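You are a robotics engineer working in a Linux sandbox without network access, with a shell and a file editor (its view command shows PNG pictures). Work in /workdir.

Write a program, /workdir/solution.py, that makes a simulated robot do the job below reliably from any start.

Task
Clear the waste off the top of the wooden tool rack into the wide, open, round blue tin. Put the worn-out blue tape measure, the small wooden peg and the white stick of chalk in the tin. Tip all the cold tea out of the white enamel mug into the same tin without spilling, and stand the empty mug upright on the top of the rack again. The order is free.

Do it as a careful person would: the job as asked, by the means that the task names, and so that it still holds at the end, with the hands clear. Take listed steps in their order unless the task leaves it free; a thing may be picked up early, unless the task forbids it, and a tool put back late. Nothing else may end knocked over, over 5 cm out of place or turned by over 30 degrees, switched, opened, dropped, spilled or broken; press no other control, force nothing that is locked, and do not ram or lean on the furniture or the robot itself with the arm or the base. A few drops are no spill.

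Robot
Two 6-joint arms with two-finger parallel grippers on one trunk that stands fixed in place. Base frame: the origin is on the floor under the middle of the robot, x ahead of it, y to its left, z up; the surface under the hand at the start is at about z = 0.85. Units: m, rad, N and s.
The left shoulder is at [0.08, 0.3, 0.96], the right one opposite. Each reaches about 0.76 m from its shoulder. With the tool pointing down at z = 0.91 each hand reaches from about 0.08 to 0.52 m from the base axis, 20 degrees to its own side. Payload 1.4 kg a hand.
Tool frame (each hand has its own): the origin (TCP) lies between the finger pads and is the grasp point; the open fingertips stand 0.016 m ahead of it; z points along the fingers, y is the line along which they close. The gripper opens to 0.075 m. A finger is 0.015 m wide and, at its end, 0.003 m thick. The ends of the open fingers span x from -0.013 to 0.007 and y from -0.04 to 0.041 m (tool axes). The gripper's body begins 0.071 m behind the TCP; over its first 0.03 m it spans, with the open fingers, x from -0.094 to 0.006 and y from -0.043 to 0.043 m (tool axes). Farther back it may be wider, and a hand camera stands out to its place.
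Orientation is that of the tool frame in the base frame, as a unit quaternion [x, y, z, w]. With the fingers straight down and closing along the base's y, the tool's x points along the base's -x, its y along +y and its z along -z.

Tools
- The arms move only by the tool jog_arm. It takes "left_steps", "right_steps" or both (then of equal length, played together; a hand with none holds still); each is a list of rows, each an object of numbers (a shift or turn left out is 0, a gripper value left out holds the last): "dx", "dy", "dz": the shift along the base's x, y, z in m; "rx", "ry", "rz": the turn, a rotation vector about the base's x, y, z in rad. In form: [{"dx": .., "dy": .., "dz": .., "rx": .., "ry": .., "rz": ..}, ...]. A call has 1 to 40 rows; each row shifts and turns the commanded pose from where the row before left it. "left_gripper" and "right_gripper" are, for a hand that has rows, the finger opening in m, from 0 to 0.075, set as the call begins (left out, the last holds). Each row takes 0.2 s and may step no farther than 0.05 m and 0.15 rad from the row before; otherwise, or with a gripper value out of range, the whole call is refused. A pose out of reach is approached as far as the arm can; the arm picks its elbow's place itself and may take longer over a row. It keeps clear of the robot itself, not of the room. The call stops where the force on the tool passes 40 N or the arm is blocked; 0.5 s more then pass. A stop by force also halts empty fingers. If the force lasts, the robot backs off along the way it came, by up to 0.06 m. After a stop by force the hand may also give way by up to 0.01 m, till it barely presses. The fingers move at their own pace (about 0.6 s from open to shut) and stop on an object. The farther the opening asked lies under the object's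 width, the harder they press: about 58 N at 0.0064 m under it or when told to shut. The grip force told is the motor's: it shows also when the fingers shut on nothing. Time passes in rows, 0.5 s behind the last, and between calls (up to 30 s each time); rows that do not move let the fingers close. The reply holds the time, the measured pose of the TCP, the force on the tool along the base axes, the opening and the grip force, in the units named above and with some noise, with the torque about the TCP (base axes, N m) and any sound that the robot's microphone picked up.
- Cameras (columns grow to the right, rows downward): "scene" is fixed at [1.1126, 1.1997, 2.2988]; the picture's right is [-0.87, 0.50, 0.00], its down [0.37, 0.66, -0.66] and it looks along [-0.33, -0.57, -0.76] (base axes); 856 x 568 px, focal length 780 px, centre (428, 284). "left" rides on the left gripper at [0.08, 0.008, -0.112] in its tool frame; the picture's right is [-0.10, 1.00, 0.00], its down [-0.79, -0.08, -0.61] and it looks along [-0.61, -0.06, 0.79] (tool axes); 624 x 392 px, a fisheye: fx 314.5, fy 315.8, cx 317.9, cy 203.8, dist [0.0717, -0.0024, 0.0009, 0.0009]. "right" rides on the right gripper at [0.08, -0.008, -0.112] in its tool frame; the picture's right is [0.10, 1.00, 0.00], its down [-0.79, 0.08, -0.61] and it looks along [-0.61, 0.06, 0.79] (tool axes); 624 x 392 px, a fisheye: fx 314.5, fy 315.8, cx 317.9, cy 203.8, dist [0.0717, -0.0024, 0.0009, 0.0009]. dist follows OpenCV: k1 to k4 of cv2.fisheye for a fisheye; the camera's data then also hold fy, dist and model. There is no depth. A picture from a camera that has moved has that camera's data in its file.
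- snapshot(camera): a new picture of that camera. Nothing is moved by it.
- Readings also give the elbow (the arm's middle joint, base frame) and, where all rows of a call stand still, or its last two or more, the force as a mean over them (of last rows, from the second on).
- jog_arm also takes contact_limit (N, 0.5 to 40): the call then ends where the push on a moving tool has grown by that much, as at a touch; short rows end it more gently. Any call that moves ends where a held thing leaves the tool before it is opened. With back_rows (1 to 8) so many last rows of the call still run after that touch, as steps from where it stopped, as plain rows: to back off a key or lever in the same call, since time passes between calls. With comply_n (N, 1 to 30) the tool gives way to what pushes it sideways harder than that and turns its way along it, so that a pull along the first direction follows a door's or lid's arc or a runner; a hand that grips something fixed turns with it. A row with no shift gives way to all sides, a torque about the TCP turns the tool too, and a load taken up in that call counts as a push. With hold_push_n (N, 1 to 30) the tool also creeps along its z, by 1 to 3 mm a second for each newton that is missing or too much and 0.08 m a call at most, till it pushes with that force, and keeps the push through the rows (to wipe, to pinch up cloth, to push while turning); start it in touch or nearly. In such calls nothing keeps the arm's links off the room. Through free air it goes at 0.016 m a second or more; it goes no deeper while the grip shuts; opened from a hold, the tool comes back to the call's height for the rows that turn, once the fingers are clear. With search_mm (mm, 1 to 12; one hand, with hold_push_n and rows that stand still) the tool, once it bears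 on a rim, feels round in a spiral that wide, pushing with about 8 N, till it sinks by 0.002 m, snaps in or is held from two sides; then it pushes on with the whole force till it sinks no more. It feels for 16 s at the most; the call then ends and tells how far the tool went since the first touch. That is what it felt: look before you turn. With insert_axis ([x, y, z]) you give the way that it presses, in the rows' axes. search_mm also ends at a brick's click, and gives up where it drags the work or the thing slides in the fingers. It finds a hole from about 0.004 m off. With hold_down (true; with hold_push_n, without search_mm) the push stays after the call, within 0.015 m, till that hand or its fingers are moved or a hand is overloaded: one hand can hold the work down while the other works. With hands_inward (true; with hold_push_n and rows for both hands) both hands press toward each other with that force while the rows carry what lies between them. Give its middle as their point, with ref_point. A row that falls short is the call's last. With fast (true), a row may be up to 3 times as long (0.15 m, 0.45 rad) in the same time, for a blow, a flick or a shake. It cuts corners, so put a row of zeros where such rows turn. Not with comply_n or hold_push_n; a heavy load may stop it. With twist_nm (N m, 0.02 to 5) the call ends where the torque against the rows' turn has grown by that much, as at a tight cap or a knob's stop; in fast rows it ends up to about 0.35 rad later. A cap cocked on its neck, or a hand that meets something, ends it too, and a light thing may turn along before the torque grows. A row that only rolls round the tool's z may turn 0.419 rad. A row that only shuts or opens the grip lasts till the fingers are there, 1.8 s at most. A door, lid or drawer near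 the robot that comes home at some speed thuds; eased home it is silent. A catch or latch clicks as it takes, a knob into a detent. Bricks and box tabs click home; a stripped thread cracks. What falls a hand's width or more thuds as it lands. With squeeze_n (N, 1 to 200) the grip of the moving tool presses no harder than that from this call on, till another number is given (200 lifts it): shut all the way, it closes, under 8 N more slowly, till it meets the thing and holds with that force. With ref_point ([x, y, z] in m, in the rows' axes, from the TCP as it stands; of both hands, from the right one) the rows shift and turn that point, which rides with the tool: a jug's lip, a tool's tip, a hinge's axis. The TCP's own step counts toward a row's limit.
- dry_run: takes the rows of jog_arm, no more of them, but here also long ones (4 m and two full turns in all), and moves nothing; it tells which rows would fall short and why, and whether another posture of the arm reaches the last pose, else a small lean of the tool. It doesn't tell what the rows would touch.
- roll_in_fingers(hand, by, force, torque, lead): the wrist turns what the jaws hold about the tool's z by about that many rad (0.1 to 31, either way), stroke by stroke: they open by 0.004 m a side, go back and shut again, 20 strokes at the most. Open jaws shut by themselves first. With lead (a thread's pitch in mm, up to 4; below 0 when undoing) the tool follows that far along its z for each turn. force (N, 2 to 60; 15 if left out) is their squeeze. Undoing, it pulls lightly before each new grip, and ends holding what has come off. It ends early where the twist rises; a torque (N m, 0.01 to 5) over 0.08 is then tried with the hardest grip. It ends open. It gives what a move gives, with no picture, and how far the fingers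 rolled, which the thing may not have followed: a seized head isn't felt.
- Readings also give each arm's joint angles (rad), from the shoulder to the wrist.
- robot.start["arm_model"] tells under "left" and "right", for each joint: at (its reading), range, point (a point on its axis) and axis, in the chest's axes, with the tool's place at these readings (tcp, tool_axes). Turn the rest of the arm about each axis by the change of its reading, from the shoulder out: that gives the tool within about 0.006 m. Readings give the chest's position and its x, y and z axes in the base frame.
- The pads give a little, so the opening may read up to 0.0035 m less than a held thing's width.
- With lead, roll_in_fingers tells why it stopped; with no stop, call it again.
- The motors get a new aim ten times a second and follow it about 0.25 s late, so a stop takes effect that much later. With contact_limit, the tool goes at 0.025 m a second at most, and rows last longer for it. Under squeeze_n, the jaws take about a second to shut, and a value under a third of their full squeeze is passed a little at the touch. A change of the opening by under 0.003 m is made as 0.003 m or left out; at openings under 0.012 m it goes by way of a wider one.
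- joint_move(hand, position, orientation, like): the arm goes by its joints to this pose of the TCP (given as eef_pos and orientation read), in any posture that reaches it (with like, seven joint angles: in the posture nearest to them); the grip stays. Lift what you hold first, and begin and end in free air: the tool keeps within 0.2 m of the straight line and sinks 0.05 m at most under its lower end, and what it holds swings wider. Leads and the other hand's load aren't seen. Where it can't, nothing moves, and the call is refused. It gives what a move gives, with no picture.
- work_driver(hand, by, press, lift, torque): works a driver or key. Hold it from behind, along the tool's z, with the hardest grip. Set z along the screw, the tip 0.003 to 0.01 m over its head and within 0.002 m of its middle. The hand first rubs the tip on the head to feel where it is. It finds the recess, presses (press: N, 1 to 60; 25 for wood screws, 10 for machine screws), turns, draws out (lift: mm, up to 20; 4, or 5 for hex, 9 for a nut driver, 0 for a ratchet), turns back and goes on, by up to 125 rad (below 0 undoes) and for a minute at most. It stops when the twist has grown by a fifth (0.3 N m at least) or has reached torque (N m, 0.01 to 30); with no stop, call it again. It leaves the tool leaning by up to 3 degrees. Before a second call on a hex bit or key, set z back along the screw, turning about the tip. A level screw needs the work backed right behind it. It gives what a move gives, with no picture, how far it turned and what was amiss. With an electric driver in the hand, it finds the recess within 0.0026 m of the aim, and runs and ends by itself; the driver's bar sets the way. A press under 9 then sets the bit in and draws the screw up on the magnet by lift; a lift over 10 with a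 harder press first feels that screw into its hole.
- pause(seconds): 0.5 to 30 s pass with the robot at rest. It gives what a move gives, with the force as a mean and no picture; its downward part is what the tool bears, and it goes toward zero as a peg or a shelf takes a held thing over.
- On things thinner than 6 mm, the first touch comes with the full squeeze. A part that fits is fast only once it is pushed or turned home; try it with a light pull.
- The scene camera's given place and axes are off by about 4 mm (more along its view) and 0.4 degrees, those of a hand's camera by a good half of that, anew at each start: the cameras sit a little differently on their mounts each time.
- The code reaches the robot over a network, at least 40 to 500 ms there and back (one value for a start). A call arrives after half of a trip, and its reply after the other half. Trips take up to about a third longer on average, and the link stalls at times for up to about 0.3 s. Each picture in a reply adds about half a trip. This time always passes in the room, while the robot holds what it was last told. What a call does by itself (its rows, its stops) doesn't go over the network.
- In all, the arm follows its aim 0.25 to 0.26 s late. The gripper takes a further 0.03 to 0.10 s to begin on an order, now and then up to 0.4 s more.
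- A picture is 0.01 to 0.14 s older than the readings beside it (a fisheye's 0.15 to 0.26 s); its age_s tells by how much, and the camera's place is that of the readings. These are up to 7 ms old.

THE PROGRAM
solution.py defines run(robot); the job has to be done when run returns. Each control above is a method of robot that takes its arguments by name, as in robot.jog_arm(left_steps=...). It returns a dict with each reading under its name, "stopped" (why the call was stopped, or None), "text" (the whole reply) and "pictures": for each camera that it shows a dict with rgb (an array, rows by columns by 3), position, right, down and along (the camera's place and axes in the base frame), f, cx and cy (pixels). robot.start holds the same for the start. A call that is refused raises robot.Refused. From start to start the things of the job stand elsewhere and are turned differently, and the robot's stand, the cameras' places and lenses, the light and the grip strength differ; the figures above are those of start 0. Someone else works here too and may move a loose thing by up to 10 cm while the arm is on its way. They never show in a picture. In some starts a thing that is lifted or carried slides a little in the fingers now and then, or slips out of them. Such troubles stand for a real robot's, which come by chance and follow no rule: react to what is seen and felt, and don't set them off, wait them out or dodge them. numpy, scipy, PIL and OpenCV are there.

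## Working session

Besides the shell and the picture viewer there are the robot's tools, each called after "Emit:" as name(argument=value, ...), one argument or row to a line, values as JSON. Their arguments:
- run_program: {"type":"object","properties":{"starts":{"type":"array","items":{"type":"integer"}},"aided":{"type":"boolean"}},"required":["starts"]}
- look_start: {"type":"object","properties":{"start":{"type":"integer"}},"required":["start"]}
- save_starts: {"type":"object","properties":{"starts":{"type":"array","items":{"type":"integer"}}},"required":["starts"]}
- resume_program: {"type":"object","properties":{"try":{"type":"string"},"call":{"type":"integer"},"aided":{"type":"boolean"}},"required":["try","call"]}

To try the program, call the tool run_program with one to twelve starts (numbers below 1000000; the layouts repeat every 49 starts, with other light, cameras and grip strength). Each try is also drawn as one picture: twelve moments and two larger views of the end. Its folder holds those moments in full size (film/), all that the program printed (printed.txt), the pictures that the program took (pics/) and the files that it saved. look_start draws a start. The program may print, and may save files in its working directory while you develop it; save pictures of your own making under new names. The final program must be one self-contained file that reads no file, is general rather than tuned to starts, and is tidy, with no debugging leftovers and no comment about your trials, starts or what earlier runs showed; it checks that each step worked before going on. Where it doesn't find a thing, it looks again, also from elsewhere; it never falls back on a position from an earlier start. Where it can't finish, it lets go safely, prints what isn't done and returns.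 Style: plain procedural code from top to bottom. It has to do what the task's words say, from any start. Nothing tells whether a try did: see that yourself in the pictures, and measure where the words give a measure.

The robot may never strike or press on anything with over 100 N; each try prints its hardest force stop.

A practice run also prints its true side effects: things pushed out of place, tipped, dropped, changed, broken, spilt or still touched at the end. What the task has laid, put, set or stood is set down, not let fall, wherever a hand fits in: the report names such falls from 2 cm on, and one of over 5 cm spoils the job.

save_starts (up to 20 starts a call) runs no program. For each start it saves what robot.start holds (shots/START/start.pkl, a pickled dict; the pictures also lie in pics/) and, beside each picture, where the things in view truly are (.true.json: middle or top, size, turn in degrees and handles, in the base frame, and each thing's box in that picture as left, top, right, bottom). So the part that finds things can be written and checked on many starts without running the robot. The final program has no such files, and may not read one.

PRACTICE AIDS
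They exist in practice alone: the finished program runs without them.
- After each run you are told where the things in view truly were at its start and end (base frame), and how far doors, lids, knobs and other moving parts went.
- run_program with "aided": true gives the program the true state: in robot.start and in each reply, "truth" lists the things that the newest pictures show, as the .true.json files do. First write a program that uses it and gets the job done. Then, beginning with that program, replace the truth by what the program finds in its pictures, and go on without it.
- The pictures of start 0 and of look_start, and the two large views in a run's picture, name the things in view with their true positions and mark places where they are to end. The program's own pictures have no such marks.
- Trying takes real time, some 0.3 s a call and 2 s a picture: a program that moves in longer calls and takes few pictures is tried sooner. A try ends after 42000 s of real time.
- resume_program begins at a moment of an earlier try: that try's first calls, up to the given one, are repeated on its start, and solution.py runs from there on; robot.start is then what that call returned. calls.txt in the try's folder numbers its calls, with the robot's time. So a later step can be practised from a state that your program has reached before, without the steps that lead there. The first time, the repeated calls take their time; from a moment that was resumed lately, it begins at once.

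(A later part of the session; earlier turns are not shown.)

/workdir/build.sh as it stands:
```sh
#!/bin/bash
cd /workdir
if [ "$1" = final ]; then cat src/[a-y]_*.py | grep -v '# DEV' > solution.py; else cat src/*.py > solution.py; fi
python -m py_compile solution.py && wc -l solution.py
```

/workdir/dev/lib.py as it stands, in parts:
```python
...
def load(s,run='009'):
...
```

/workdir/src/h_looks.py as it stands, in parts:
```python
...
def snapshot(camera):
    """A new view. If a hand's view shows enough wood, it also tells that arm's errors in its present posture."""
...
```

Emit:
run_program(
  starts=[173,175,176,177,178],
)

```text
start 173: the program ran to its end; ended at 449 s after 201 calls; force stops 0; side effects: none; picture: runs/022_start173/film.png
truly, at the start (base frame, m): tape measure middle [0.421, -0.291, 0.883], turned 160.0 degrees; biscuit tin middle [0.61, -0.135, 0.892], turned -56.0 degrees; chalk stick middle [0.52, 0.126, 0.856], turned 161.0 degrees; beech peg middle [0.462, 0.179, 0.859], turned 174.0 degrees; enamel mug middle [0.75, 0.18, 0.89], turned -25.0 degrees; tool rack top top [0.65, -0.2, 0.85], turned -90.0 degrees; crane pendant in button middle [0.464, -0.69, 0.909], slid to -0.0 (shut 0.0, open 0.004); crane pendant out button middle [0.516, -0.69, 0.909], slid to -0.0 (shut 0.0, open 0.004); crane pendant middle [0.55, -0.69, 0.875], turned -90.0 degrees; crane pendant down button middle [0.568, -0.69, 0.909], slid to -0.0 (shut 0.0, open 0.004); wood stain tin middle [0.62, -0.523, 0.912], turned -90.0 degrees; crane pendant up button middle [0.62, -0.69, 0.909], slid to -0.0 (shut 0.0, open 0.004); wood stain tin middle [0.77, 0.37, 0.912], turned -60.0 degrees; crane pendant stop switch middle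 [0.682, -0.69, 0.915], turned to 0.0 degrees (shut 0.0, open 90.0)
truly, at the end (base frame, m): tape measure middle [0.597, -0.157, 0.887], turned 170.0 degrees; biscuit tin middle [0.61, -0.135, 0.892], turned -56.0 degrees; beech peg middle [0.59, -0.114, 0.863], turned -173.0 degrees; enamel mug middle [0.468, 0.019, 0.89], turned -95.0 degrees; tool rack top top [0.65, -0.2, 0.85], turned -90.0 degrees; crane pendant in button middle [0.464, -0.69, 0.909], slid to -0.0 (shut 0.0, open 0.004); wood stain tin middle [0.62, -0.523, 0.912], turned -90.0 degrees; crane pendant out button middle [0.516, -0.69, 0.909], slid to -0.0 (shut 0.0, open 0.004); crane pendant down button middle [0.568, -0.69, 0.909], slid to -0.0 (shut 0.0, open 0.004)
truly, parts that move: crane pendant in button slides from 0 (shut) to 4 (open) mm: -0 at the start, -0 to -0 on the way, -0 at the end; crane pendant out button slides from 0 (shut) to 4 (open) mm: -0 at the start, -0 to -0 on the way, -0 at the end; crane pendant down button slides from 0 (shut) to 4 (open) mm: -0 at the start, -0 to -0 on the way, -0 at the end; crane pendant up button slides from 0 (shut) to 4 (open) mm: -0 at the start, -0 to -0 on the way, -0 at the end; crane pendant stop switch turns from 0 (shut) to 90 (open) degrees: 0 at the start, 0 to 0 on the way, 0 at the end

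start 175: the program ran to its end; ended at 455 s after 184 calls; force stops 0; side effects: none; picture: runs/022_start175/film.png
truly, at the start (base frame, m): tape measure middle [0.552, -0.253, 0.883], turned 155.0 degrees; biscuit tin middle [0.504, -0.037, 0.892], turned -56.0 degrees; chalk stick middle [0.491, 0.159, 0.856], turned -156.0 degrees; beech peg middle [0.41, 0.241, 0.859], turned 56.0 degrees; enamel mug middle [0.611, 0.349, 0.89], turned -107.0 degrees; tool rack top top [0.65, -0.15, 0.85], turned -90.0 degrees; wood stain tin middle [0.62, -0.371, 0.912], turned -90.0 degrees; crane pendant in button middle [0.464, -0.64, 0.909], slid to -0.0 (shut 0.0, open 0.004); crane pendant out button middle [0.516, -0.64, 0.909], slid to -0.0 (shut 0.0, open 0.004); crane pendant middle [0.55, -0.64, 0.875], turned -90.0 degrees; crane pendant down button middle [0.568, -0.64, 0.909], slid to -0.0 (shut 0.0, open 0.004); wood stain tin middle [0.77, 0.42, 0.912], turned -60.0 degrees; crane pendant up button middle [0.62, -0.64, 0.909], slid to -0.0 (shut 0.0, open 0.004); spirit level middle [0.78, -0.1, 0.876], turned 88.0 degrees; crane pendant stop switch middle [0.682, -0.64, 0.915], turned to 0.0 degrees (shut 0.0, open 90.0)
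truly, at the end (base frame, m): tape measure middle [0.548, -0.059, 0.887], turned -147.0 degrees; biscuit tin middle [0.504, -0.037, 0.892], turned -56.0 degrees; enamel mug middle [0.57, 0.312, 0.89], turned -139.0 degrees; tool rack top top [0.65, -0.15, 0.85], turned -90.0 degrees; crane pendant in button middle [0.464, -0.64, 0.909], slid to -0.0 (shut 0.0, open 0.004); crane pendant out button middle [0.516, -0.64, 0.909], slid to -0.0 (shut 0.0, open 0.004); wood stain tin middle [0.62, -0.371, 0.912], turned -90.0 degrees; crane pendant down button middle [0.568, -0.64, 0.909], slid to -0.0 (shut 0.0, open 0.004); crane pendant middle [0.55, -0.64, 0.875], turned -90.0 degrees; crane pendant up button middle [0.62, -0.64, 0.909], slid to -0.0 (shut 0.0, open 0.004)
truly, parts that move: crane pendant in button slides from 0 (shut) to 4 (open) mm: -0 at the start, -0 to -0 on the way, -0 at the end; crane pendant out button slides from 0 (shut) to 4 (open) mm: -0 at the start, -0 to -0 on the way, -0 at the end; crane pendant down button slides from 0 (shut) to 4 (open) mm: -0 at the start, -0 to -0 on the way, -0 at the end; crane pendant up button slides from 0 (shut) to 4 (open) mm: -0 at the start, -0 to -0 on the way, -0 at the end; crane pendant stop switch turns from 0 (shut) to 90 (open) degrees: 0 at the start, 0 to 0 on the way, 0 at the end

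start 176: the program ran to its end; ended at 432 s after 178 calls; force stops 0; side effects: none; picture: runs/022_start176/film.png
truly, at the start (base frame, m): tape measure middle [0.374, -0.172, 0.883], turned -33.0 degrees; biscuit tin middle [0.567, 0.053, 0.892], turned -10.0 degrees; chalk stick middle [0.413, 0.145, 0.856], turned 113.0 degrees; beech peg middle [0.404, 0.377, 0.859], turned -100.0 degrees; enamel mug middle [0.552, 0.323, 0.89], turned 35.0 degrees; tool rack top top [0.6, -0.1, 0.85], turned -90.0 degrees; wood stain tin middle [0.57, -0.311, 0.912], turned -90.0 degrees; crane pendant out button middle [0.466, -0.59, 0.909], slid to -0.0 (shut 0.0, open 0.004); crane pendant middle [0.5, -0.59, 0.875], turned -90.0 degrees; crane pendant down button middle [0.518, -0.59, 0.909], slid to -0.0 (shut 0.0, open 0.004); crane pendant up button middle [0.57, -0.59, 0.909], slid to -0.0 (shut 0.0, open 0.004); wood stain tin middle [0.72, 0.47, 0.912], turned -60.0 degrees; crane pendant stop switch middle [0.632, -0.59, 0.915], turned to 0.0 degrees (shut 0.0, open 90.0); spirit level middle [0.73, -0.05, 0.876], turned 88.0 degrees; glue cartridge middle [0.77, -0.5, 0.992], turned 141.0 degrees; sealant cartridge middle [0.83, 0.35, 0.992], turned -125.0 degrees
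truly, at the end (base frame, m): tape measure middle [0.549, 0.013, 0.887], turned -31.0 degrees; biscuit tin middle [0.567, 0.053, 0.892], turned -10.0 degrees; chalk stick middle [0.534, 0.049, 0.86], turned 153.0 degrees; beech peg middle [0.596, 0.091, 0.863], turned 106.0 degrees; enamel mug middle [0.548, 0.302, 0.89], turned -28.0 degrees; tool rack top top [0.6, -0.1, 0.85], turned -90.0 degrees; crane pendant in button middle [0.414, -0.59, 0.909], slid to -0.0 (shut 0.0, open 0.004); crane pendant out button middle [0.466, -0.59, 0.909], slid to -0.0 (shut 0.0, open 0.004); crane pendant down button middle [0.518, -0.59, 0.909], slid to -0.0 (shut 0.0, open 0.004); crane pendant middle [0.5, -0.59, 0.875], turned -90.0 degrees; wood stain tin middle [0.57, -0.311, 0.912], turned -90.0 degrees; crane pendant up button middle [0.57, -0.59, 0.909], slid to -0.0 (shut 0.0, open 0.004); crane pendant stop switch middle [0.632, -0.59, 0.915], turned to 0.0 degrees (shut 0.0, open 90.0)
truly, parts that move: crane pendant out button slides from 0 (shut) to 4 (open) mm: -0 at the start, -0 to -0 on the way, -0 at the end; crane pendant down button slides from 0 (shut) to 4 (open) mm: -0 at the start, -0 to -0 on the way, -0 at the end; crane pendant up button slides from 0 (shut) to 4 (open) mm: -0 at the start, -0 to -0 on the way, -0 at the end; crane pendant stop switch turns from 0 (shut) to 90 (open) degrees: 0 at the start, 0 to 0 on the way, 0 at the end; crane pendant in button slides from 0 (shut) to 4 (open) mm: -0 at the start, -0 to -0 on the way, -0 at the end

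start 177: the program ran to its end; ended at 465 s after 214 calls; force stops 0; side effects: none; picture: runs/022_start177/film.png
truly, at the start (base frame, m): tape measure middle [0.529, -0.246, 0.883], turned -21.0 degrees; biscuit tin middle [0.59, -0.074, 0.892], turned 4.0 degrees; chalk stick middle [0.419, 0.125, 0.856], turned -167.0 degrees; beech peg middle [0.57, 0.391, 0.859], turned 38.0 degrees; enamel mug middle [0.6, 0.15, 0.89], turned -71.0 degrees; tool rack top top [0.65, -0.1, 0.85], turned -90.0 degrees; wood stain tin middle [0.62, -0.433, 0.912], turned -90.0 degrees; crane pendant in button middle [0.464, -0.59, 0.909], slid to -0.0 (shut 0.0, open 0.004); crane pendant out button middle [0.516, -0.59, 0.909], slid to -0.0 (shut 0.0, open 0.004); crane pendant middle [0.55, -0.59, 0.875], turned -90.0 degrees; crane pendant down button middle [0.568, -0.59, 0.909], slid to -0.0 (shut 0.0, open 0.004); crane pendant up button middle [0.62, -0.59, 0.909], slid to -0.0 (shut 0.0, open 0.004); crane pendant stop switch middle [0.682, -0.59, 0.915], turned to 0.0 degrees (shut 0.0, open 90.0); wood stain tin middle [0.77, 0.47, 0.912], turned -60.0 degrees
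truly, at the end (base frame, m): tape measure middle [0.574, -0.041, 0.887], turned 12.0 degrees; biscuit tin middle [0.59, -0.074, 0.892], turned 4.0 degrees; enamel mug middle [0.586, 0.192, 0.89], turned -26.0 degrees; tool rack top top [0.65, -0.1, 0.85], turned -90.0 degrees; crane pendant in button middle [0.464, -0.59, 0.909], slid to -0.0 (shut 0.0, open 0.004); crane pendant out button middle [0.516, -0.59, 0.909], slid to -0.0 (shut 0.0, open 0.004); crane pendant down button middle [0.568, -0.59, 0.909], slid to -0.0 (shut 0.0, open 0.004); wood stain tin middle [0.62, -0.433, 0.912], turned -90.0 degrees; crane pendant middle [0.55, -0.59, 0.875], turned -90.0 degrees; crane pendant up button middle [0.62, -0.59, 0.909], slid to -0.0 (shut 0.0, open 0.004)
truly, parts that move: crane pendant in button slides from 0 (shut) to 4 (open) mm: -0 at the start, -0 to -0 on the way, -0 at the end; crane pendant out button slides from 0 (shut) to 4 (open) mm: -0 at the start, -0 to -0 on the way, -0 at the end; crane pendant down button slides from 0 (shut) to 4 (open) mm: -0 at the start, -0 to -0 on the way, -0 at the end; crane pendant up button slides from 0 (shut) to 4 (open) mm: -0 at the start, -0 to -0 on the way, -0 at the end; crane pendant stop switch turns from 0 (shut) to 90 (open) degrees: 0 at the start, 0 to 0 on the way, 0 at the end
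The mug slipped out of the fingers; tea may have been spilt.

start 178: the program ran to its end; ended at 324 s after 143 calls; force stops 0; side effects: none; picture: runs/022_start178/film.png
truly, at the start (base frame, m): tape measure middle [0.48, -0.278, 0.883], turned 79.0 degrees; biscuit tin middle [0.527, -0.018, 0.892], turned 169.0 degrees; chalk stick middle [0.414, 0.157, 0.856], turned 96.0 degrees; beech peg middle [0.436, 0.298, 0.859], turned 12.0 degrees; enamel mug middle [0.585, 0.198, 0.89], turned 6.0 degrees; tool rack top top [0.6, -0.15, 0.85], turned -90.0 degrees; crane pendant in button middle [0.414, -0.64, 0.909], slid to -0.0 (shut 0.0, open 0.004); crane pendant out button middle [0.466, -0.64, 0.909], slid to -0.0 (shut 0.0, open 0.004); wood stain tin middle [0.528, -0.44, 0.912], turned -90.0 degrees; crane pendant middle [0.5, -0.64, 0.875], turned -90.0 degrees; crane pendant down button middle [0.518, -0.64, 0.909], slid to -0.0 (shut 0.0, open 0.004); crane pendant up button middle [0.57, -0.64, 0.909], slid to -0.0 (shut 0.0, open 0.004); crane pendant stop switch middle [0.632, -0.64, 0.915], turned to 0.0 degrees (shut 0.0, open 90.0); wood stain tin middle [0.72, 0.42, 0.912], turned -60.0 degrees; glue cartridge middle [0.77, -0.55, 0.992], turned 141.0 degrees; sealant cartridge middle [0.83, 0.3, 0.992], turned -125.0 degrees
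truly, at the end (base frame, m): tape measure middle [0.52, -0.051, 0.887], turned -119.0 degrees; biscuit tin middle [0.527, -0.018, 0.892], turned 168.0 degrees; beech peg middle [0.542, 0.028, 0.863], turned -61.0 degrees; enamel mug middle [0.575, 0.202, 0.89], turned -6.0 degrees; tool rack top top [0.6, -0.15, 0.85], turned -90.0 degrees; wood stain tin middle [0.528, -0.44, 0.912], turned -90.0 degrees; crane pendant in button middle [0.414, -0.64, 0.909], slid to -0.0 (shut 0.0, open 0.004); crane pendant out button middle [0.466, -0.64, 0.909], slid to -0.0 (shut 0.0, open 0.004); crane pendant down button middle [0.518, -0.64, 0.909], slid to -0.0 (shut 0.0, open 0.004); crane pendant middle [0.5, -0.64, 0.875], turned -90.0 degrees; crane pendant up button middle [0.57, -0.64, 0.909], slid to -0.0 (shut 0.0, open 0.004)
truly, parts that move: crane pendant in button slides from 0 (shut) to 4 (open) mm: -0 at the start, -0 to -0 on the way, -0 at the end; crane pendant out button slides from 0 (shut) to 4 (open) mm: -0 at the start, -0 to -0 on the way, -0 at the end; crane pendant down button slides from 0 (shut) to 4 (open) mm: -0 at the start, -0 to -0 on the way, -0 at the end; crane pendant up button slides from 0 (shut) to 4 (open) mm: -0 at the start, -0 to -0 on the way, -0 at the end; crane pendant stop switch turns from 0 (shut) to 90 (open) degrees: 0 at the start, 0 to 0 on the way, 0 at the end
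```

```bash
cd /workdir && cat dev/ends.py && python dev/ends.py 022_start173 022_start175 022_start176 022_start177 022_start178; ls runs/022_start177 runs/022_start177/film; for s in 173 175 176 177 178; do echo $s; cat runs/022_start$s/printed.txt; done
```

```text
import sys,cv2,numpy as np,glob
ims=[]
for run in sys.argv[1:]:
    f=sorted(glob.glob(f'/workdir/runs/{run}/film/*'))
    im=cv2.imread(f'/workdir/runs/{run}/film.png'); a=cv2.imread([x for x in f if 'end' not in x][-1])
    h,w=a.shape[:2]; a=cv2.resize(a[int(h*.12):int(h*.85),int(w*.15):int(w*.8)],(520,390),interpolation=cv2.INTER_CUBIC); cv2.putText(a,run,(5,20),0,.7,(0,255,0),2); ims.append(a)
while len(ims)%3: ims.append(ims[0]*0)
cv2.imwrite('/workdir/pics/ends.png',np.vstack([np.hstack(ims[i:i+3]) for i in range(0,len(ims),3)]))
runs/022_start177:
calls.txt
film
film.png
pics
printed.txt
solution.py

runs/022_start177/film:
00_0s.png
01_27s.png
02_48s.png
03_103s.png
04_120s.png
05_158s.png
06_198s.png
07_249s.png
08_296s.png
09_350s.png
10_417s.png
11_465s.png
173
175
176
177
The mug slipped out of the fingers; tea may have been spilt.
178
```

View /workdir/pics/ends.png

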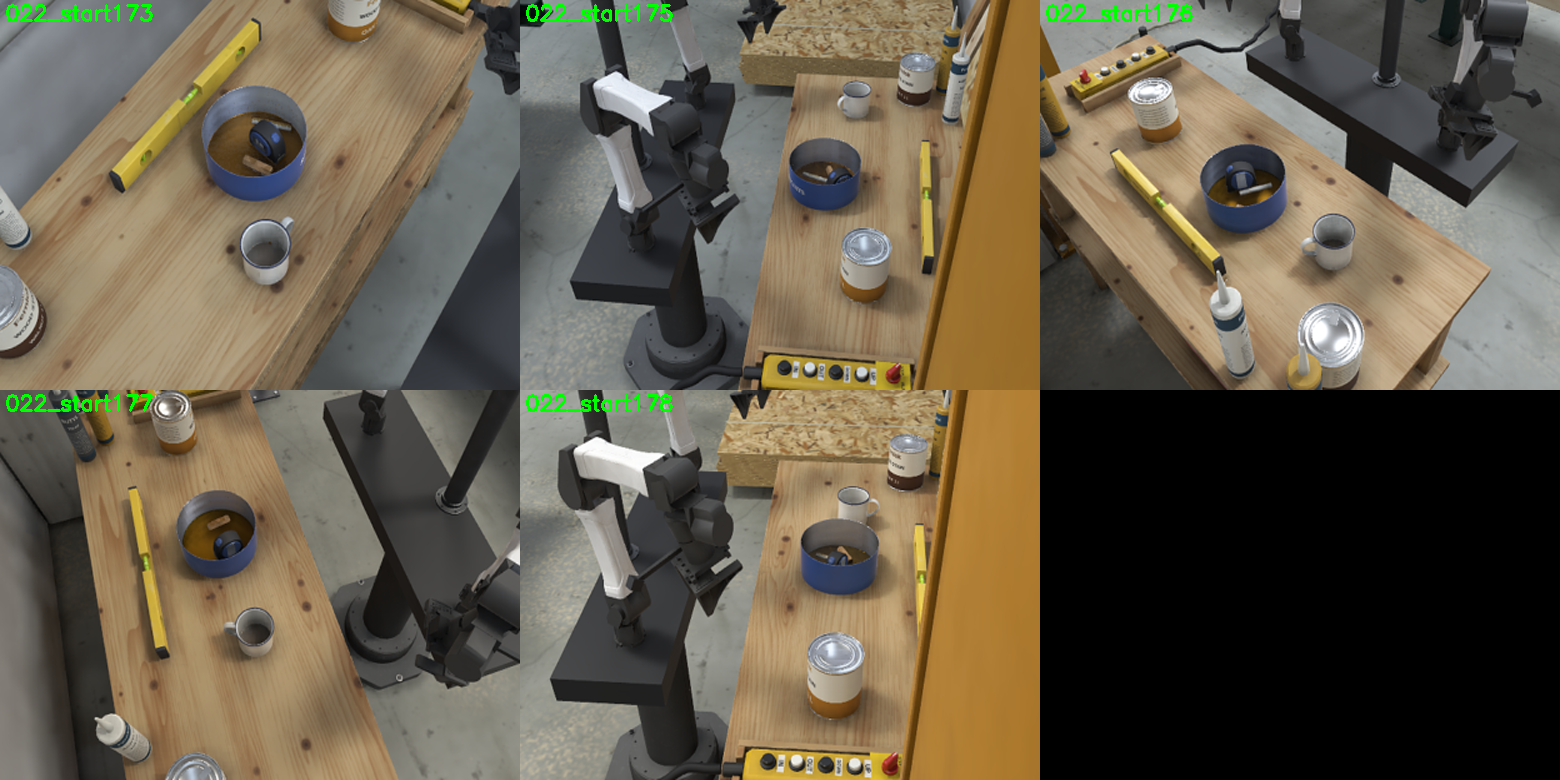

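View /workdir/runs/022_start177/film.png

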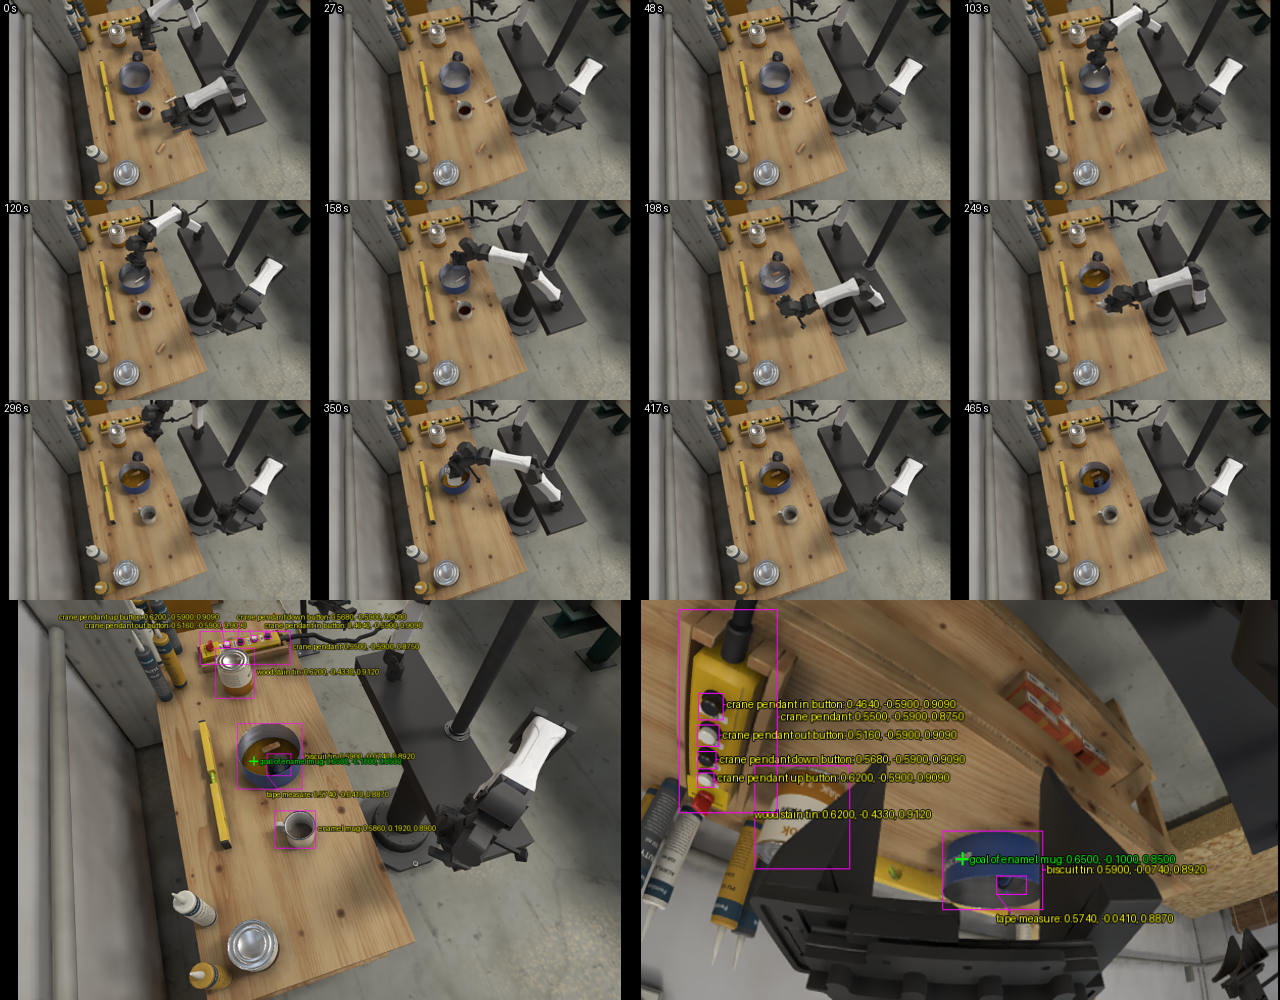

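```bash
cd /workdir && cut -c1-170 runs/022_start177/calls.txt | sed -n 85,135p; ls runs/022_start177/pics | head -100 | tr '\n' ' '
```

```text
85 185.2 s snapshot
86 187.8 s jog_arm
87 187.8 s snapshot
88 189.6 s jog_arm
89 190.3 s jog_arm
90 190.4 s snapshot
91 192.0 s jog_arm
92 193.0 s jog_arm
93 197.8 s jog_arm
94 197.8 s snapshot
95 206.2 s jog_arm
96 207.3 s jog_arm
97 207.4 s snapshot
98 207.5 s snapshot
99 208.9 s snapshot
100 214.6 s jog_arm
101 217.4 s jog_arm
102 218.4 s jog_arm
103 221.1 s jog_arm
104 223.9 s jog_arm
105 224.7 s jog_arm
106 227.5 s jog_arm
107 228.2 s jog_arm
108 231.0 s jog_arm
109 235.6 s pause
110 241.9 s jog_arm
111 243.1 s jog_arm
112 243.1 s snapshot
113 249.4 s jog_arm
114 249.5 s snapshot
115 249.6 s snapshot
116 250.5 s snapshot
117 254.3 s jog_arm
118 255.1 s jog_arm
119 256.4 s jog_arm
120 258.0 s jog_arm
121 261.9 s jog_arm
122 265.1 s jog_arm
123 265.1 s snapshot
124 268.5 s jog_arm
125 268.6 s snapshot
126 272.8 s jog_arm
127 272.8 s snapshot
128 276.0 s jog_arm
129 276.1 s snapshot
130 279.5 s jog_arm
131 279.6 s snapshot
132 282.3 s jog_arm
133 285.3 s jog_arm
134 285.4 s snapshot
135 288.8 s jog_arm
000_left.json 000_left.png 000_right.json 000_right.png 000_scene.json 000_scene.png 005_left.json 005_left.png 008_left.json 008_left.png 010_left.json 010_left.png 013_left.json 013_left.png 015_left.json 015_left.png 019_right.json 019_right.png 022_right.json 022_right.png 024_right.json 024_right.png 027_right.json 027_right.png 029_right.json 029_right.png 032_scene.json 032_scene.png 035_right.json 035_right.png 038_right.json 038_right.png 044_right.json 044_right.png 051_scene.json 051_scene.png 052_left.json 052_left.png 053_right.json 053_right.png 064_scene.json 064_scene.png 065_left.json 065_left.png 066_right.json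 066_right.png 070_left.json 070_left.png 074_left.json 074_left.png 079_left.json 079_left.png 088_scene.json 088_scene.png 089_right.json 089_right.png 090_left.json 090_left.png 099_scene.json 099_scene.png 100_right.json 100_right.png 101_left.json 101_left.png 104_left.json 104_left.png 106_left.json 106_left.png 109_left.json 109_left.png 114_left.json 114_left.png 117_scene.json 117_scene.png 118_right.json 118_right.png 119_left.json 119_left.png 134_left.json 134_left.png 137_scene.json 137_scene.png 138_right.json 138_right.png 139_left.json 139_left.png 147_left.json 147_left.png 149_left.json 149_left.png 151_left.json 151_left.png 153_left.json 153_left.png 156_left.json 156_left.png 159_right.json 159_right.png 161_right.json 161_right.png 
```

```bash
cd /workdir && ls runs/022_start177/pics/*.png | sed 's/.*\///' | sed -n 48,80p | tr '\n' ' '; python - <<'EOF'
import cv2, numpy as np, json
d='/workdir/runs/022_start177/pics/'
names=['117_scene','119_left','134_left','137_scene','138_right','139_left','147_left','149_left','151_left']
ims=[]
for n in names:
    a=cv2.imread(d+n+'.png')
    if 'scene' not in n: a=a[::-1,::-1].copy()
    else: a=a[100:450,150:700].copy()
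    a=cv2.resize(a,(520,330)); cv2.putText(a,n,(5,20),0,.7,(0,255,0),2); ims.append(a)
cv2.imwrite('/workdir/pics/tmp.png',np.vstack([np.hstack(ims[i:i+3]) for i in range(0,9,3)]))
print(json.load(open(d+'139_left.json')))
EOF
```

```text
156_left.png 159_right.png 161_right.png 163_right.png 166_right.png 168_right.png 170_scene.png 173_left.png 175_left.png 178_left.png 182_left.png 186_scene.png 187_right.png 188_left.png 198_left.png 200_scene.png 201_right.png 202_left.png 211_left.png 214_left.png 216_left.png 218_scene.png 220_right.png 222_right.png 225_right.png 233_scene.png 234_left.png 235_right.png 242_scene.png 243_left.png 244_right.png {'position': [0.443, 0.239, 0.9874], 'right': [0.2169, 0.9762, 0.011], 'down': [0.0166, -0.015, 0.9998], 'along': [0.976, -0.2166, -0.0194], 'f': 314.5, 'cx': 317.9, 'cy': 203.8, 'fy': 315.8, 'dist': [0.0717, -0.0024, 0.0009, 0.0009], 'model': 'fisheye', 'age_s': 0.191}
```

View /workdir/pics/tmp.png

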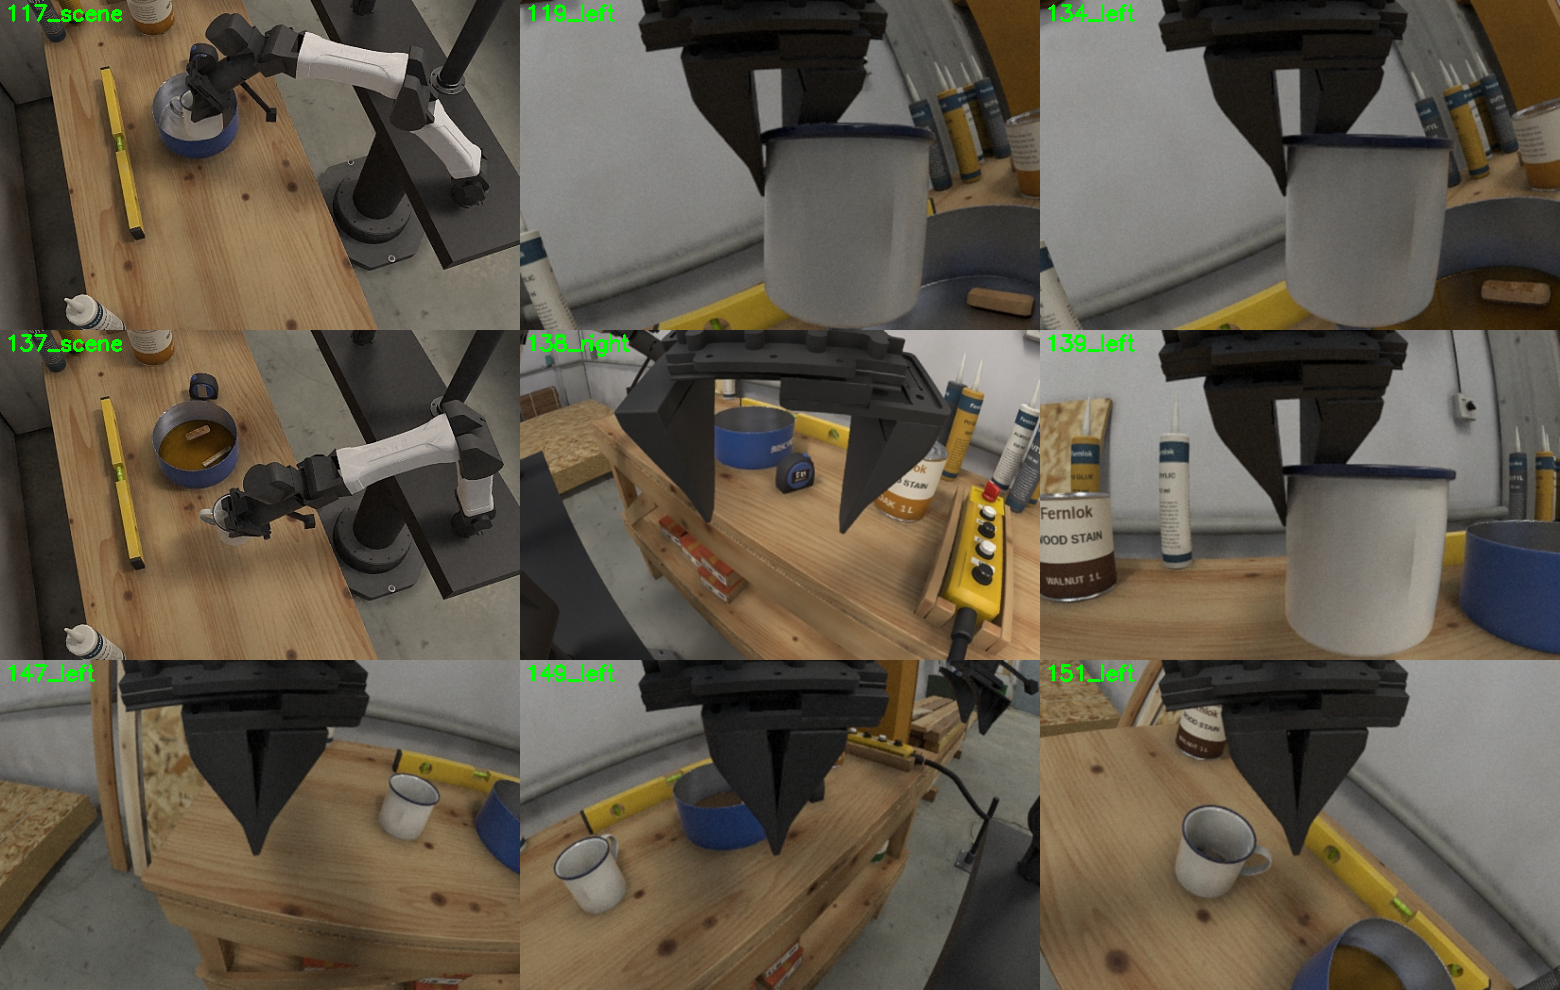

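```bash
cd /workdir && cat > solution.py <<'EOF'
def run(robot):
    print(robot.start["stopped"])
    print(robot.start["text"][:900])
    for camera in ("left", "scene"):
        robot.snapshot(camera=camera)
EOF
```

```text
(no output)
```

Emit:
resume_program(
  try="022_start177",
  call=117,
)

```text
start 177: the program ran to its end; ended at 255 s after 2 calls; force stops 0; side effects: none; picture: runs/023_start177/film.png
truly, at the start (base frame, m): tape measure middle [0.529, -0.246, 0.883], turned -21.0 degrees; biscuit tin middle [0.59, -0.074, 0.892], turned 4.0 degrees; chalk stick middle [0.419, 0.125, 0.856], turned -167.0 degrees; beech peg middle [0.57, 0.391, 0.859], turned 38.0 degrees; enamel mug middle [0.6, 0.15, 0.89], turned -71.0 degrees; tool rack top top [0.65, -0.1, 0.85], turned -90.0 degrees; wood stain tin middle [0.62, -0.433, 0.912], turned -90.0 degrees; crane pendant in button middle [0.464, -0.59, 0.909], slid to -0.0 (shut 0.0, open 0.004); crane pendant out button middle [0.516, -0.59, 0.909], slid to -0.0 (shut 0.0, open 0.004); crane pendant middle [0.55, -0.59, 0.875], turned -90.0 degrees; crane pendant down button middle [0.568, -0.59, 0.909], slid to -0.0 (shut 0.0, open 0.004); crane pendant up button middle [0.62, -0.59, 0.909], slid to -0.0 (shut 0.0, open 0.004); crane pendant stop switch middle [0.682, -0.59, 0.915], turned to 0.0 degrees (shut 0.0, open 90.0); wood stain tin middle [0.77, 0.47, 0.912], turned -60.0 degrees
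truly, at the end (base frame, m): tape measure middle [0.529, -0.246, 0.883], turned -21.0 degrees; biscuit tin middle [0.59, -0.074, 0.892], turned 4.0 degrees; enamel mug middle [0.592, 0.185, 0.89], turned -50.0 degrees; tool rack top top [0.65, -0.1, 0.85], turned -90.0 degrees; crane pendant in button middle [0.464, -0.59, 0.909], slid to -0.0 (shut 0.0, open 0.004); wood stain tin middle [0.77, 0.47, 0.912], turned -60.0 degrees; sealant cartridge middle [0.88, 0.35, 0.992], turned -125.0 degrees; spirit level middle [0.78, -0.05, 0.876], turned 88.0 degrees; crane pendant out button middle [0.516, -0.59, 0.909], slid to -0.0 (shut 0.0, open 0.004); crane pendant down button middle [0.568, -0.59, 0.909], slid to -0.0 (shut 0.0, open 0.004); wood stain tin middle [0.62, -0.433, 0.912], turned -90.0 degrees; crane pendant middle [0.55, -0.59, 0.875], turned -90.0 degrees; glue cartridge middle [0.87, 0.51, 0.992], turned -78.0 degrees; crane pendant up button middle [0.62, -0.59, 0.909], slid to -0.0 (shut 0.0, open 0.004)
truly, parts that move: crane pendant in button slides from 0 (shut) to 4 (open) mm: -0 at the start, -0 to -0 on the way, -0 at the end; crane pendant out button slides from 0 (shut) to 4 (open) mm: -0 at the start, -0 to -0 on the way, -0 at the end; crane pendant down button slides from 0 (shut) to 4 (open) mm: -0 at the start, -0 to -0 on the way, -0 at the end; crane pendant up button slides from 0 (shut) to 4 (open) mm: -0 at the start, -0 to -0 on the way, -0 at the end; crane pendant stop switch turns from 0 (shut) to 90 (open) degrees: 0 at the start, 0 to 0 on the way, 0 at the end
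stopped in row 5 (left hand): the held thing left the tool; the commanded pose is now the measured one
time_s: 254.3
left_eef_pos: [0.5835, 0.2085, 0.9604]
left_orientation: [0.055, 0.888, -0.067, 0.451]
left_force: [0.3, 0.0, 0.1]
left_moment: [0.0, -0.01, -0.02]
left_width: 0.0
left_gripper_force: 36.1
left_joint angles: [0.155, 0.387, 0.0, 1.698, 0.108, 1.527, 0.054]
left_elbow: [0.1779, 0.2811, 1.2052]
right_eef_pos: [0.2579, -0.4193, 1.0482]
right_orientation: [-0.306, 0.937, 0.048, 0.161]
right_force: [-0.9, -0.5, 0.7]
right_moment: [-0.01, 0.03, 0.02]
right_width: 0.0746
right_gripper_force: 0.1
right_joint angles: [-0.595, -0.176, 0.0, 1.693, 1.497, 1.257, -1.206]
right_elbow: [0.038, -0.2851, 1.2199]
left joints allow a turn about the tool's z of: [2.094, -1.92]
chest position: [0.0002, -0.0001, 0.96]
chest axes: [[1.0, 0.0, 0.0], [0.0, 1.0, 0.0], [0.0, 0.0, 1.0]]
stopped in row 5 (left hand): the held thing left the tool; the commanded pose is now the measured one
```

```bash
cd /workdir && ./build.sh final && cmp solution.py final_020.py && cmp solution.py runs/022_start177/solution.py && echo restored; ls runs | tail -4
```

```text
1344 solution.py
restored
022_start176
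022_start177
022_start178
023_start177
```

Emit:
run_program(
  starts=[179,182,183,185,187],
)

```text
start 179: the program ran to its end; ended at 417 s after 188 calls; force stops 0; side effects: none; picture: runs/024_start179/film.png
truly, at the start (base frame, m): tape measure middle [0.464, -0.403, 0.883], turned -78.0 degrees; biscuit tin middle [0.491, -0.219, 0.892], turned 85.0 degrees; chalk stick middle [0.418, 0.024, 0.856], turned 16.0 degrees; beech peg middle [0.425, 0.159, 0.859], turned 74.0 degrees; enamel mug middle [0.585, 0.164, 0.89], turned 74.0 degrees; tool rack top top [0.65, -0.2, 0.85], turned -90.0 degrees; crane pendant in button middle [0.464, -0.69, 0.909], slid to -0.0 (shut 0.0, open 0.004); crane pendant out button middle [0.516, -0.69, 0.909], slid to -0.0 (shut 0.0, open 0.004); crane pendant middle [0.55, -0.69, 0.875], turned -90.0 degrees; crane pendant down button middle [0.568, -0.69, 0.909], slid to -0.0 (shut 0.0, open 0.004); wood stain tin middle [0.62, -0.526, 0.912], turned -90.0 degrees; crane pendant up button middle [0.62, -0.69, 0.909], slid to -0.0 (shut 0.0, open 0.004); wood stain tin middle [0.77, 0.37, 0.912], turned -60.0 degrees; crane pendant stop switch middle [0.682, -0.69, 0.915], turned to 0.0 degrees (shut 0.0, open 90.0)
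truly, at the end (base frame, m): tape measure middle [0.508, -0.258, 0.887], turned 54.0 degrees; biscuit tin middle [0.491, -0.219, 0.892], turned 85.0 degrees; beech peg middle [0.498, -0.17, 0.863], turned -37.0 degrees; enamel mug middle [0.464, 0.054, 0.89], turned 68.0 degrees; tool rack top top [0.65, -0.2, 0.85], turned -90.0 degrees; crane pendant in button middle [0.464, -0.69, 0.909], slid to -0.0 (shut 0.0, open 0.004); crane pendant out button middle [0.516, -0.69, 0.909], slid to -0.0 (shut 0.0, open 0.004); wood stain tin middle [0.62, -0.526, 0.912], turned -90.0 degrees; crane pendant down button middle [0.568, -0.69, 0.909], slid to -0.0 (shut 0.0, open 0.004); crane pendant middle [0.55, -0.69, 0.875], turned -90.0 degrees
truly, parts that move: crane pendant in button slides from 0 (shut) to 4 (open) mm: -0 at the start, -0 to -0 on the way, -0 at the end; crane pendant out button slides from 0 (shut) to 4 (open) mm: -0 at the start, -0 to -0 on the way, -0 at the end; crane pendant down button slides from 0 (shut) to 4 (open) mm: -0 at the start, -0 to -0 on the way, -0 at the end; crane pendant up button slides from 0 (shut) to 4 (open) mm: -0 at the start, -0 to -0 on the way, -0 at the end; crane pendant stop switch turns from 0 (shut) to 90 (open) degrees: 0 at the start, 0 to 0 on the way, 0 at the end

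start 182: the program ran to its end; ended at 493 s after 207 calls; force stops 0; side effects: none; picture: runs/024_start182/film.png
truly, at the start (base frame, m): tape measure middle [0.463, -0.335, 0.883], turned 50.0 degrees; biscuit tin middle [0.564, -0.028, 0.892], turned -26.0 degrees; chalk stick middle [0.545, 0.173, 0.856], turned -56.0 degrees; beech peg middle [0.4, 0.438, 0.859], turned -94.0 degrees; enamel mug middle [0.693, 0.222, 0.89], turned 88.0 degrees; tool rack top top [0.65, -0.05, 0.85], turned -90.0 degrees; wood stain tin middle [0.567, -0.34, 0.912], turned -90.0 degrees; crane pendant in button middle [0.464, -0.54, 0.909], slid to -0.0 (shut 0.0, open 0.004); crane pendant out button middle [0.516, -0.54, 0.909], slid to -0.0 (shut 0.0, open 0.004); crane pendant middle [0.55, -0.54, 0.875], turned -90.0 degrees; crane pendant down button middle [0.568, -0.54, 0.909], slid to -0.0 (shut 0.0, open 0.004); crane pendant up button middle [0.62, -0.54, 0.909], slid to -0.0 (shut 0.0, open 0.004); wood stain tin middle [0.77, 0.52, 0.912], turned -60.0 degrees; wood screw box middle [0.5, 0.3, 0.455], turned -83.0 degrees; crane pendant stop switch middle [0.682, -0.54, 0.915], turned to 0.0 degrees (shut 0.0, open 90.0)
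truly, at the end (base frame, m): tape measure middle [0.544, 0.004, 0.887], turned 31.0 degrees; biscuit tin middle [0.563, -0.027, 0.892], turned -26.0 degrees; enamel mug middle [0.577, 0.237, 0.89], turned 116.0 degrees; tool rack top top [0.65, -0.05, 0.85], turned -90.0 degrees; crane pendant in button middle [0.464, -0.54, 0.909], slid to -0.0 (shut 0.0, open 0.004); crane pendant out button middle [0.516, -0.54, 0.909], slid to -0.0 (shut 0.0, open 0.004); wood stain tin middle [0.569, -0.339, 0.912], turned -90.0 degrees; crane pendant down button middle [0.568, -0.54, 0.909], slid to -0.0 (shut 0.0, open 0.004); crane pendant middle [0.55, -0.54, 0.875], turned -90.0 degrees; crane pendant up button middle [0.62, -0.54, 0.909], slid to -0.0 (shut 0.0, open 0.004)
truly, parts that move: crane pendant in button slides from 0 (shut) to 4 (open) mm: -0 at the start, -0 to -0 on the way, -0 at the end; crane pendant out button slides from 0 (shut) to 4 (open) mm: -0 at the start, -0 to -0 on the way, -0 at the end; crane pendant down button slides from 0 (shut) to 4 (open) mm: -0 at the start, -0 to -0 on the way, -0 at the end; crane pendant up button slides from 0 (shut) to 4 (open) mm: -0 at the start, -0 to -0 on the way, -0 at the end; crane pendant stop switch turns from 0 (shut) to 90 (open) degrees: 0 at the start, 0 to 0 on the way, 0 at the end

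start 183: the program ran to its end; ended at 442 s after 195 calls; force stops 0; side effects: none; picture: runs/024_start183/film.png
truly, at the start (base frame, m): tape measure middle [0.422, -0.297, 0.883], turned -130.0 degrees; biscuit tin middle [0.63, -0.185, 0.892], turned 97.0 degrees; chalk stick middle [0.502, 0.024, 0.856], turned 118.0 degrees; beech peg middle [0.516, 0.376, 0.859], turned 83.0 degrees; enamel mug middle [0.663, 0.118, 0.89], turned -167.0 degrees; tool rack top top [0.65, -0.1, 0.85], turned -90.0 degrees; crane pendant in button middle [0.464, -0.591, 0.909], slid to -0.0 (shut 0.0, open 0.004); crane pendant out button middle [0.516, -0.59, 0.909], slid to -0.0 (shut 0.0, open 0.004); crane pendant middle [0.55, -0.59, 0.875], turned -90.0 degrees; crane pendant up button middle [0.62, -0.59, 0.909], slid to -0.0 (shut 0.0, open 0.004); wood stain tin middle [0.62, -0.442, 0.912], turned -90.0 degrees; crane pendant stop switch middle [0.682, -0.59, 0.915], turned to 0.0 degrees (shut 0.0, open 90.0); wood stain tin middle [0.77, 0.47, 0.912], turned -60.0 degrees; wood screw box middle [0.5, 0.25, 0.455], turned -83.0 degrees
truly, at the end (base frame, m): tape measure middle [0.598, -0.16, 0.887], turned -135.0 degrees; biscuit tin middle [0.629, -0.185, 0.892], turned 97.0 degrees; enamel mug middle [0.473, -0.01, 0.89], turned -163.0 degrees; tool rack top top [0.65, -0.1, 0.85], turned -90.0 degrees; crane pendant in button middle [0.464, -0.591, 0.909], slid to -0.0 (shut 0.0, open 0.004); crane pendant out button middle [0.516, -0.59, 0.909], slid to -0.0 (shut 0.0, open 0.004); crane pendant down button middle [0.568, -0.59, 0.909], slid to -0.0 (shut 0.0, open 0.004); wood stain tin middle [0.62, -0.442, 0.912],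 turned -90.0 degrees; crane pendant middle [0.55, -0.59, 0.875], turned -90.0 degrees; crane pendant up button middle [0.62, -0.59, 0.909], slid to -0.0 (shut 0.0, open 0.004)
truly, parts that move: crane pendant in button slides from 0 (shut) to 4 (open) mm: -0 at the start, -0 to -0 on the way, -0 at the end; crane pendant out button slides from 0 (shut) to 4 (open) mm: -0 at the start, -0 to -0 on the way, -0 at the end; crane pendant up button slides from 0 (shut) to 4 (open) mm: -0 at the start, -0 to -0 on the way, -0 at the end; crane pendant stop switch turns from 0 (shut) to 90 (open) degrees: 0 at the start, 0 to 0 on the way, 0 at the end; crane pendant down button slides from 0 (shut) to 4 (open) mm: -0 at the start, -0 to -0 on the way, -0 at the end

start 185: the program ran to its end; ended at 325 s after 159 calls; force stops 0; side effects: none; picture: runs/024_start185/film.png
truly, at the start (base frame, m): tape measure middle [0.538, -0.355, 0.883], turned -25.0 degrees; biscuit tin middle [0.559, -0.14, 0.892], turned -150.0 degrees; chalk stick middle [0.402, 0.197, 0.856], turned 68.0 degrees; beech peg middle [0.55, 0.361, 0.859], turned -11.0 degrees; enamel mug middle [0.682, 0.166, 0.89], turned -116.0 degrees; tool rack top top [0.65, -0.2, 0.85], turned -90.0 degrees; crane pendant in button middle [0.464, -0.69, 0.909], slid to -0.0 (shut 0.0, open 0.004); crane pendant out button middle [0.516, -0.69, 0.909], slid to -0.0 (shut 0.0, open 0.004); crane pendant middle [0.55, -0.69, 0.875], turned -90.0 degrees; crane pendant down button middle [0.568, -0.69, 0.909], slid to -0.0 (shut 0.0, open 0.004); wood stain tin middle [0.62, -0.456, 0.912], turned -90.0 degrees; crane pendant up button middle [0.62, -0.69, 0.909], slid to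 -0.0 (shut 0.0, open 0.004); wood stain tin middle [0.77, 0.37, 0.912], turned -60.0 degrees; crane pendant stop switch middle [0.682, -0.69, 0.915], turned to 0.0 degrees (shut 0.0, open 90.0)
truly, at the end (base frame, m): tape measure middle [0.51, -0.225, 0.887], turned 25.0 degrees; biscuit tin middle [0.489, -0.185, 0.892], turned -149.0 degrees; chalk stick middle [0.473, -0.186, 0.86], turned -4.0 degrees; enamel mug middle [0.563, 0.198, 0.89], turned -159.0 degrees; tool rack top top [0.65, -0.2, 0.85], turned -90.0 degrees; crane pendant in button middle [0.464, -0.69, 0.909], slid to -0.0 (shut 0.0, open 0.004); wood stain tin middle [0.62, -0.456, 0.912], turned -90.0 degrees; crane pendant out button middle [0.516, -0.69, 0.909], slid to -0.0 (shut 0.0, open 0.004); crane pendant down button middle [0.568, -0.69, 0.909], slid to -0.0 (shut 0.0, open 0.004); crane pendant middle [0.55, -0.69, 0.875], turned -90.0 degrees
truly, parts that move: crane pendant in button slides from 0 (shut) to 4 (open) mm: -0 at the start, -0 to -0 on the way, -0 at the end; crane pendant out button slides from 0 (shut) to 4 (open) mm: -0 at the start, -0 to -0 on the way, -0 at the end; crane pendant down button slides from 0 (shut) to 4 (open) mm: -0 at the start, -0 to -0 on the way, -0 at the end; crane pendant up button slides from 0 (shut) to 4 (open) mm: -0 at the start, -0 to -0 on the way, -0 at the end; crane pendant stop switch turns from 0 (shut) to 90 (open) degrees: 0 at the start, 0 to 0 on the way, 0 at the end

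start 187: the program ran to its end; ended at 337 s after 151 calls; force stops 0; side effects: none; picture: runs/024_start187/film.png
truly, at the start (base frame, m): tape measure middle [0.417, -0.266, 0.883], turned 90.0 degrees; biscuit tin middle [0.548, -0.106, 0.892], turned -85.0 degrees; chalk stick middle [0.49, 0.046, 0.856], turned 41.0 degrees; beech peg middle [0.546, 0.221, 0.859], turned 71.0 degrees; enamel mug middle [0.587, 0.354, 0.89], turned 53.0 degrees; tool rack top top [0.65, -0.15, 0.85], turned -90.0 degrees; crane pendant in button middle [0.464, -0.64, 0.909], slid to -0.0 (shut 0.0, open 0.004); crane pendant out button middle [0.516, -0.64, 0.909], slid to -0.0 (shut 0.0, open 0.004); crane pendant middle [0.55, -0.64, 0.875], turned -90.0 degrees; crane pendant down button middle [0.568, -0.64, 0.909], slid to -0.0 (shut 0.0, open 0.004); crane pendant up button middle [0.62, -0.64, 0.909], slid to -0.0 (shut 0.0, open 0.004); wood stain tin middle [0.62, -0.391, 0.912], turned -90.0 degrees; crane pendant stop switch middle [0.682, -0.64, 0.915], turned to 0.0 degrees (shut 0.0, open 90.0); wood stain tin middle [0.77, 0.42, 0.912], turned -60.0 degrees
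truly, at the end (base frame, m): tape measure middle [0.507, -0.082, 0.887], turned 8.0 degrees; biscuit tin middle [0.548, -0.106, 0.892], turned -85.0 degrees; beech peg middle [0.585, -0.067, 0.863], turned -59.0 degrees; enamel mug middle [0.574, 0.352, 0.89], turned 31.0 degrees; tool rack top top [0.65, -0.15, 0.85], turned -90.0 degrees; crane pendant in button middle [0.464, -0.64, 0.909], slid to -0.0 (shut 0.0, open 0.004); crane pendant out button middle [0.516, -0.64, 0.909], slid to -0.0 (shut 0.0, open 0.004); wood stain tin middle [0.62, -0.391, 0.912], turned -90.0 degrees; crane pendant down button middle [0.568, -0.64, 0.909], slid to -0.0 (shut 0.0, open 0.004); crane pendant middle [0.55, -0.64, 0.875], turned -90.0 degrees; crane pendant up button middle [0.62, -0.64, 0.909], slid to -0.0 (shut 0.0, open 0.004)
truly, parts that move: crane pendant in button slides from 0 (shut) to 4 (open) mm: -0 at the start, -0 to -0 on the way, -0 at the end; crane pendant out button slides from 0 (shut) to 4 (open) mm: -0 at the start, -0 to -0 on the way, -0 at the end; crane pendant down button slides from 0 (shut) to 4 (open) mm: -0 at the start, -0 to -0 on the way, -0 at the end; crane pendant up button slides from 0 (shut) to 4 (open) mm: -0 at the start, -0 to -0 on the way, -0 at the end; crane pendant stop switch turns from 0 (shut) to 90 (open) degrees: 0 at the start, 0 to 0 on the way, 0 at the end
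```

```bash
cd /workdir && cmp solution.py final_020.py && python dev/ends.py 024_start179 024_start182 024_start183 024_start185 024_start187; for s in 179 182 183 185 187; do echo $s; cat runs/024_start$s/printed.txt; done
```

```text
179
182
183
185
187
```

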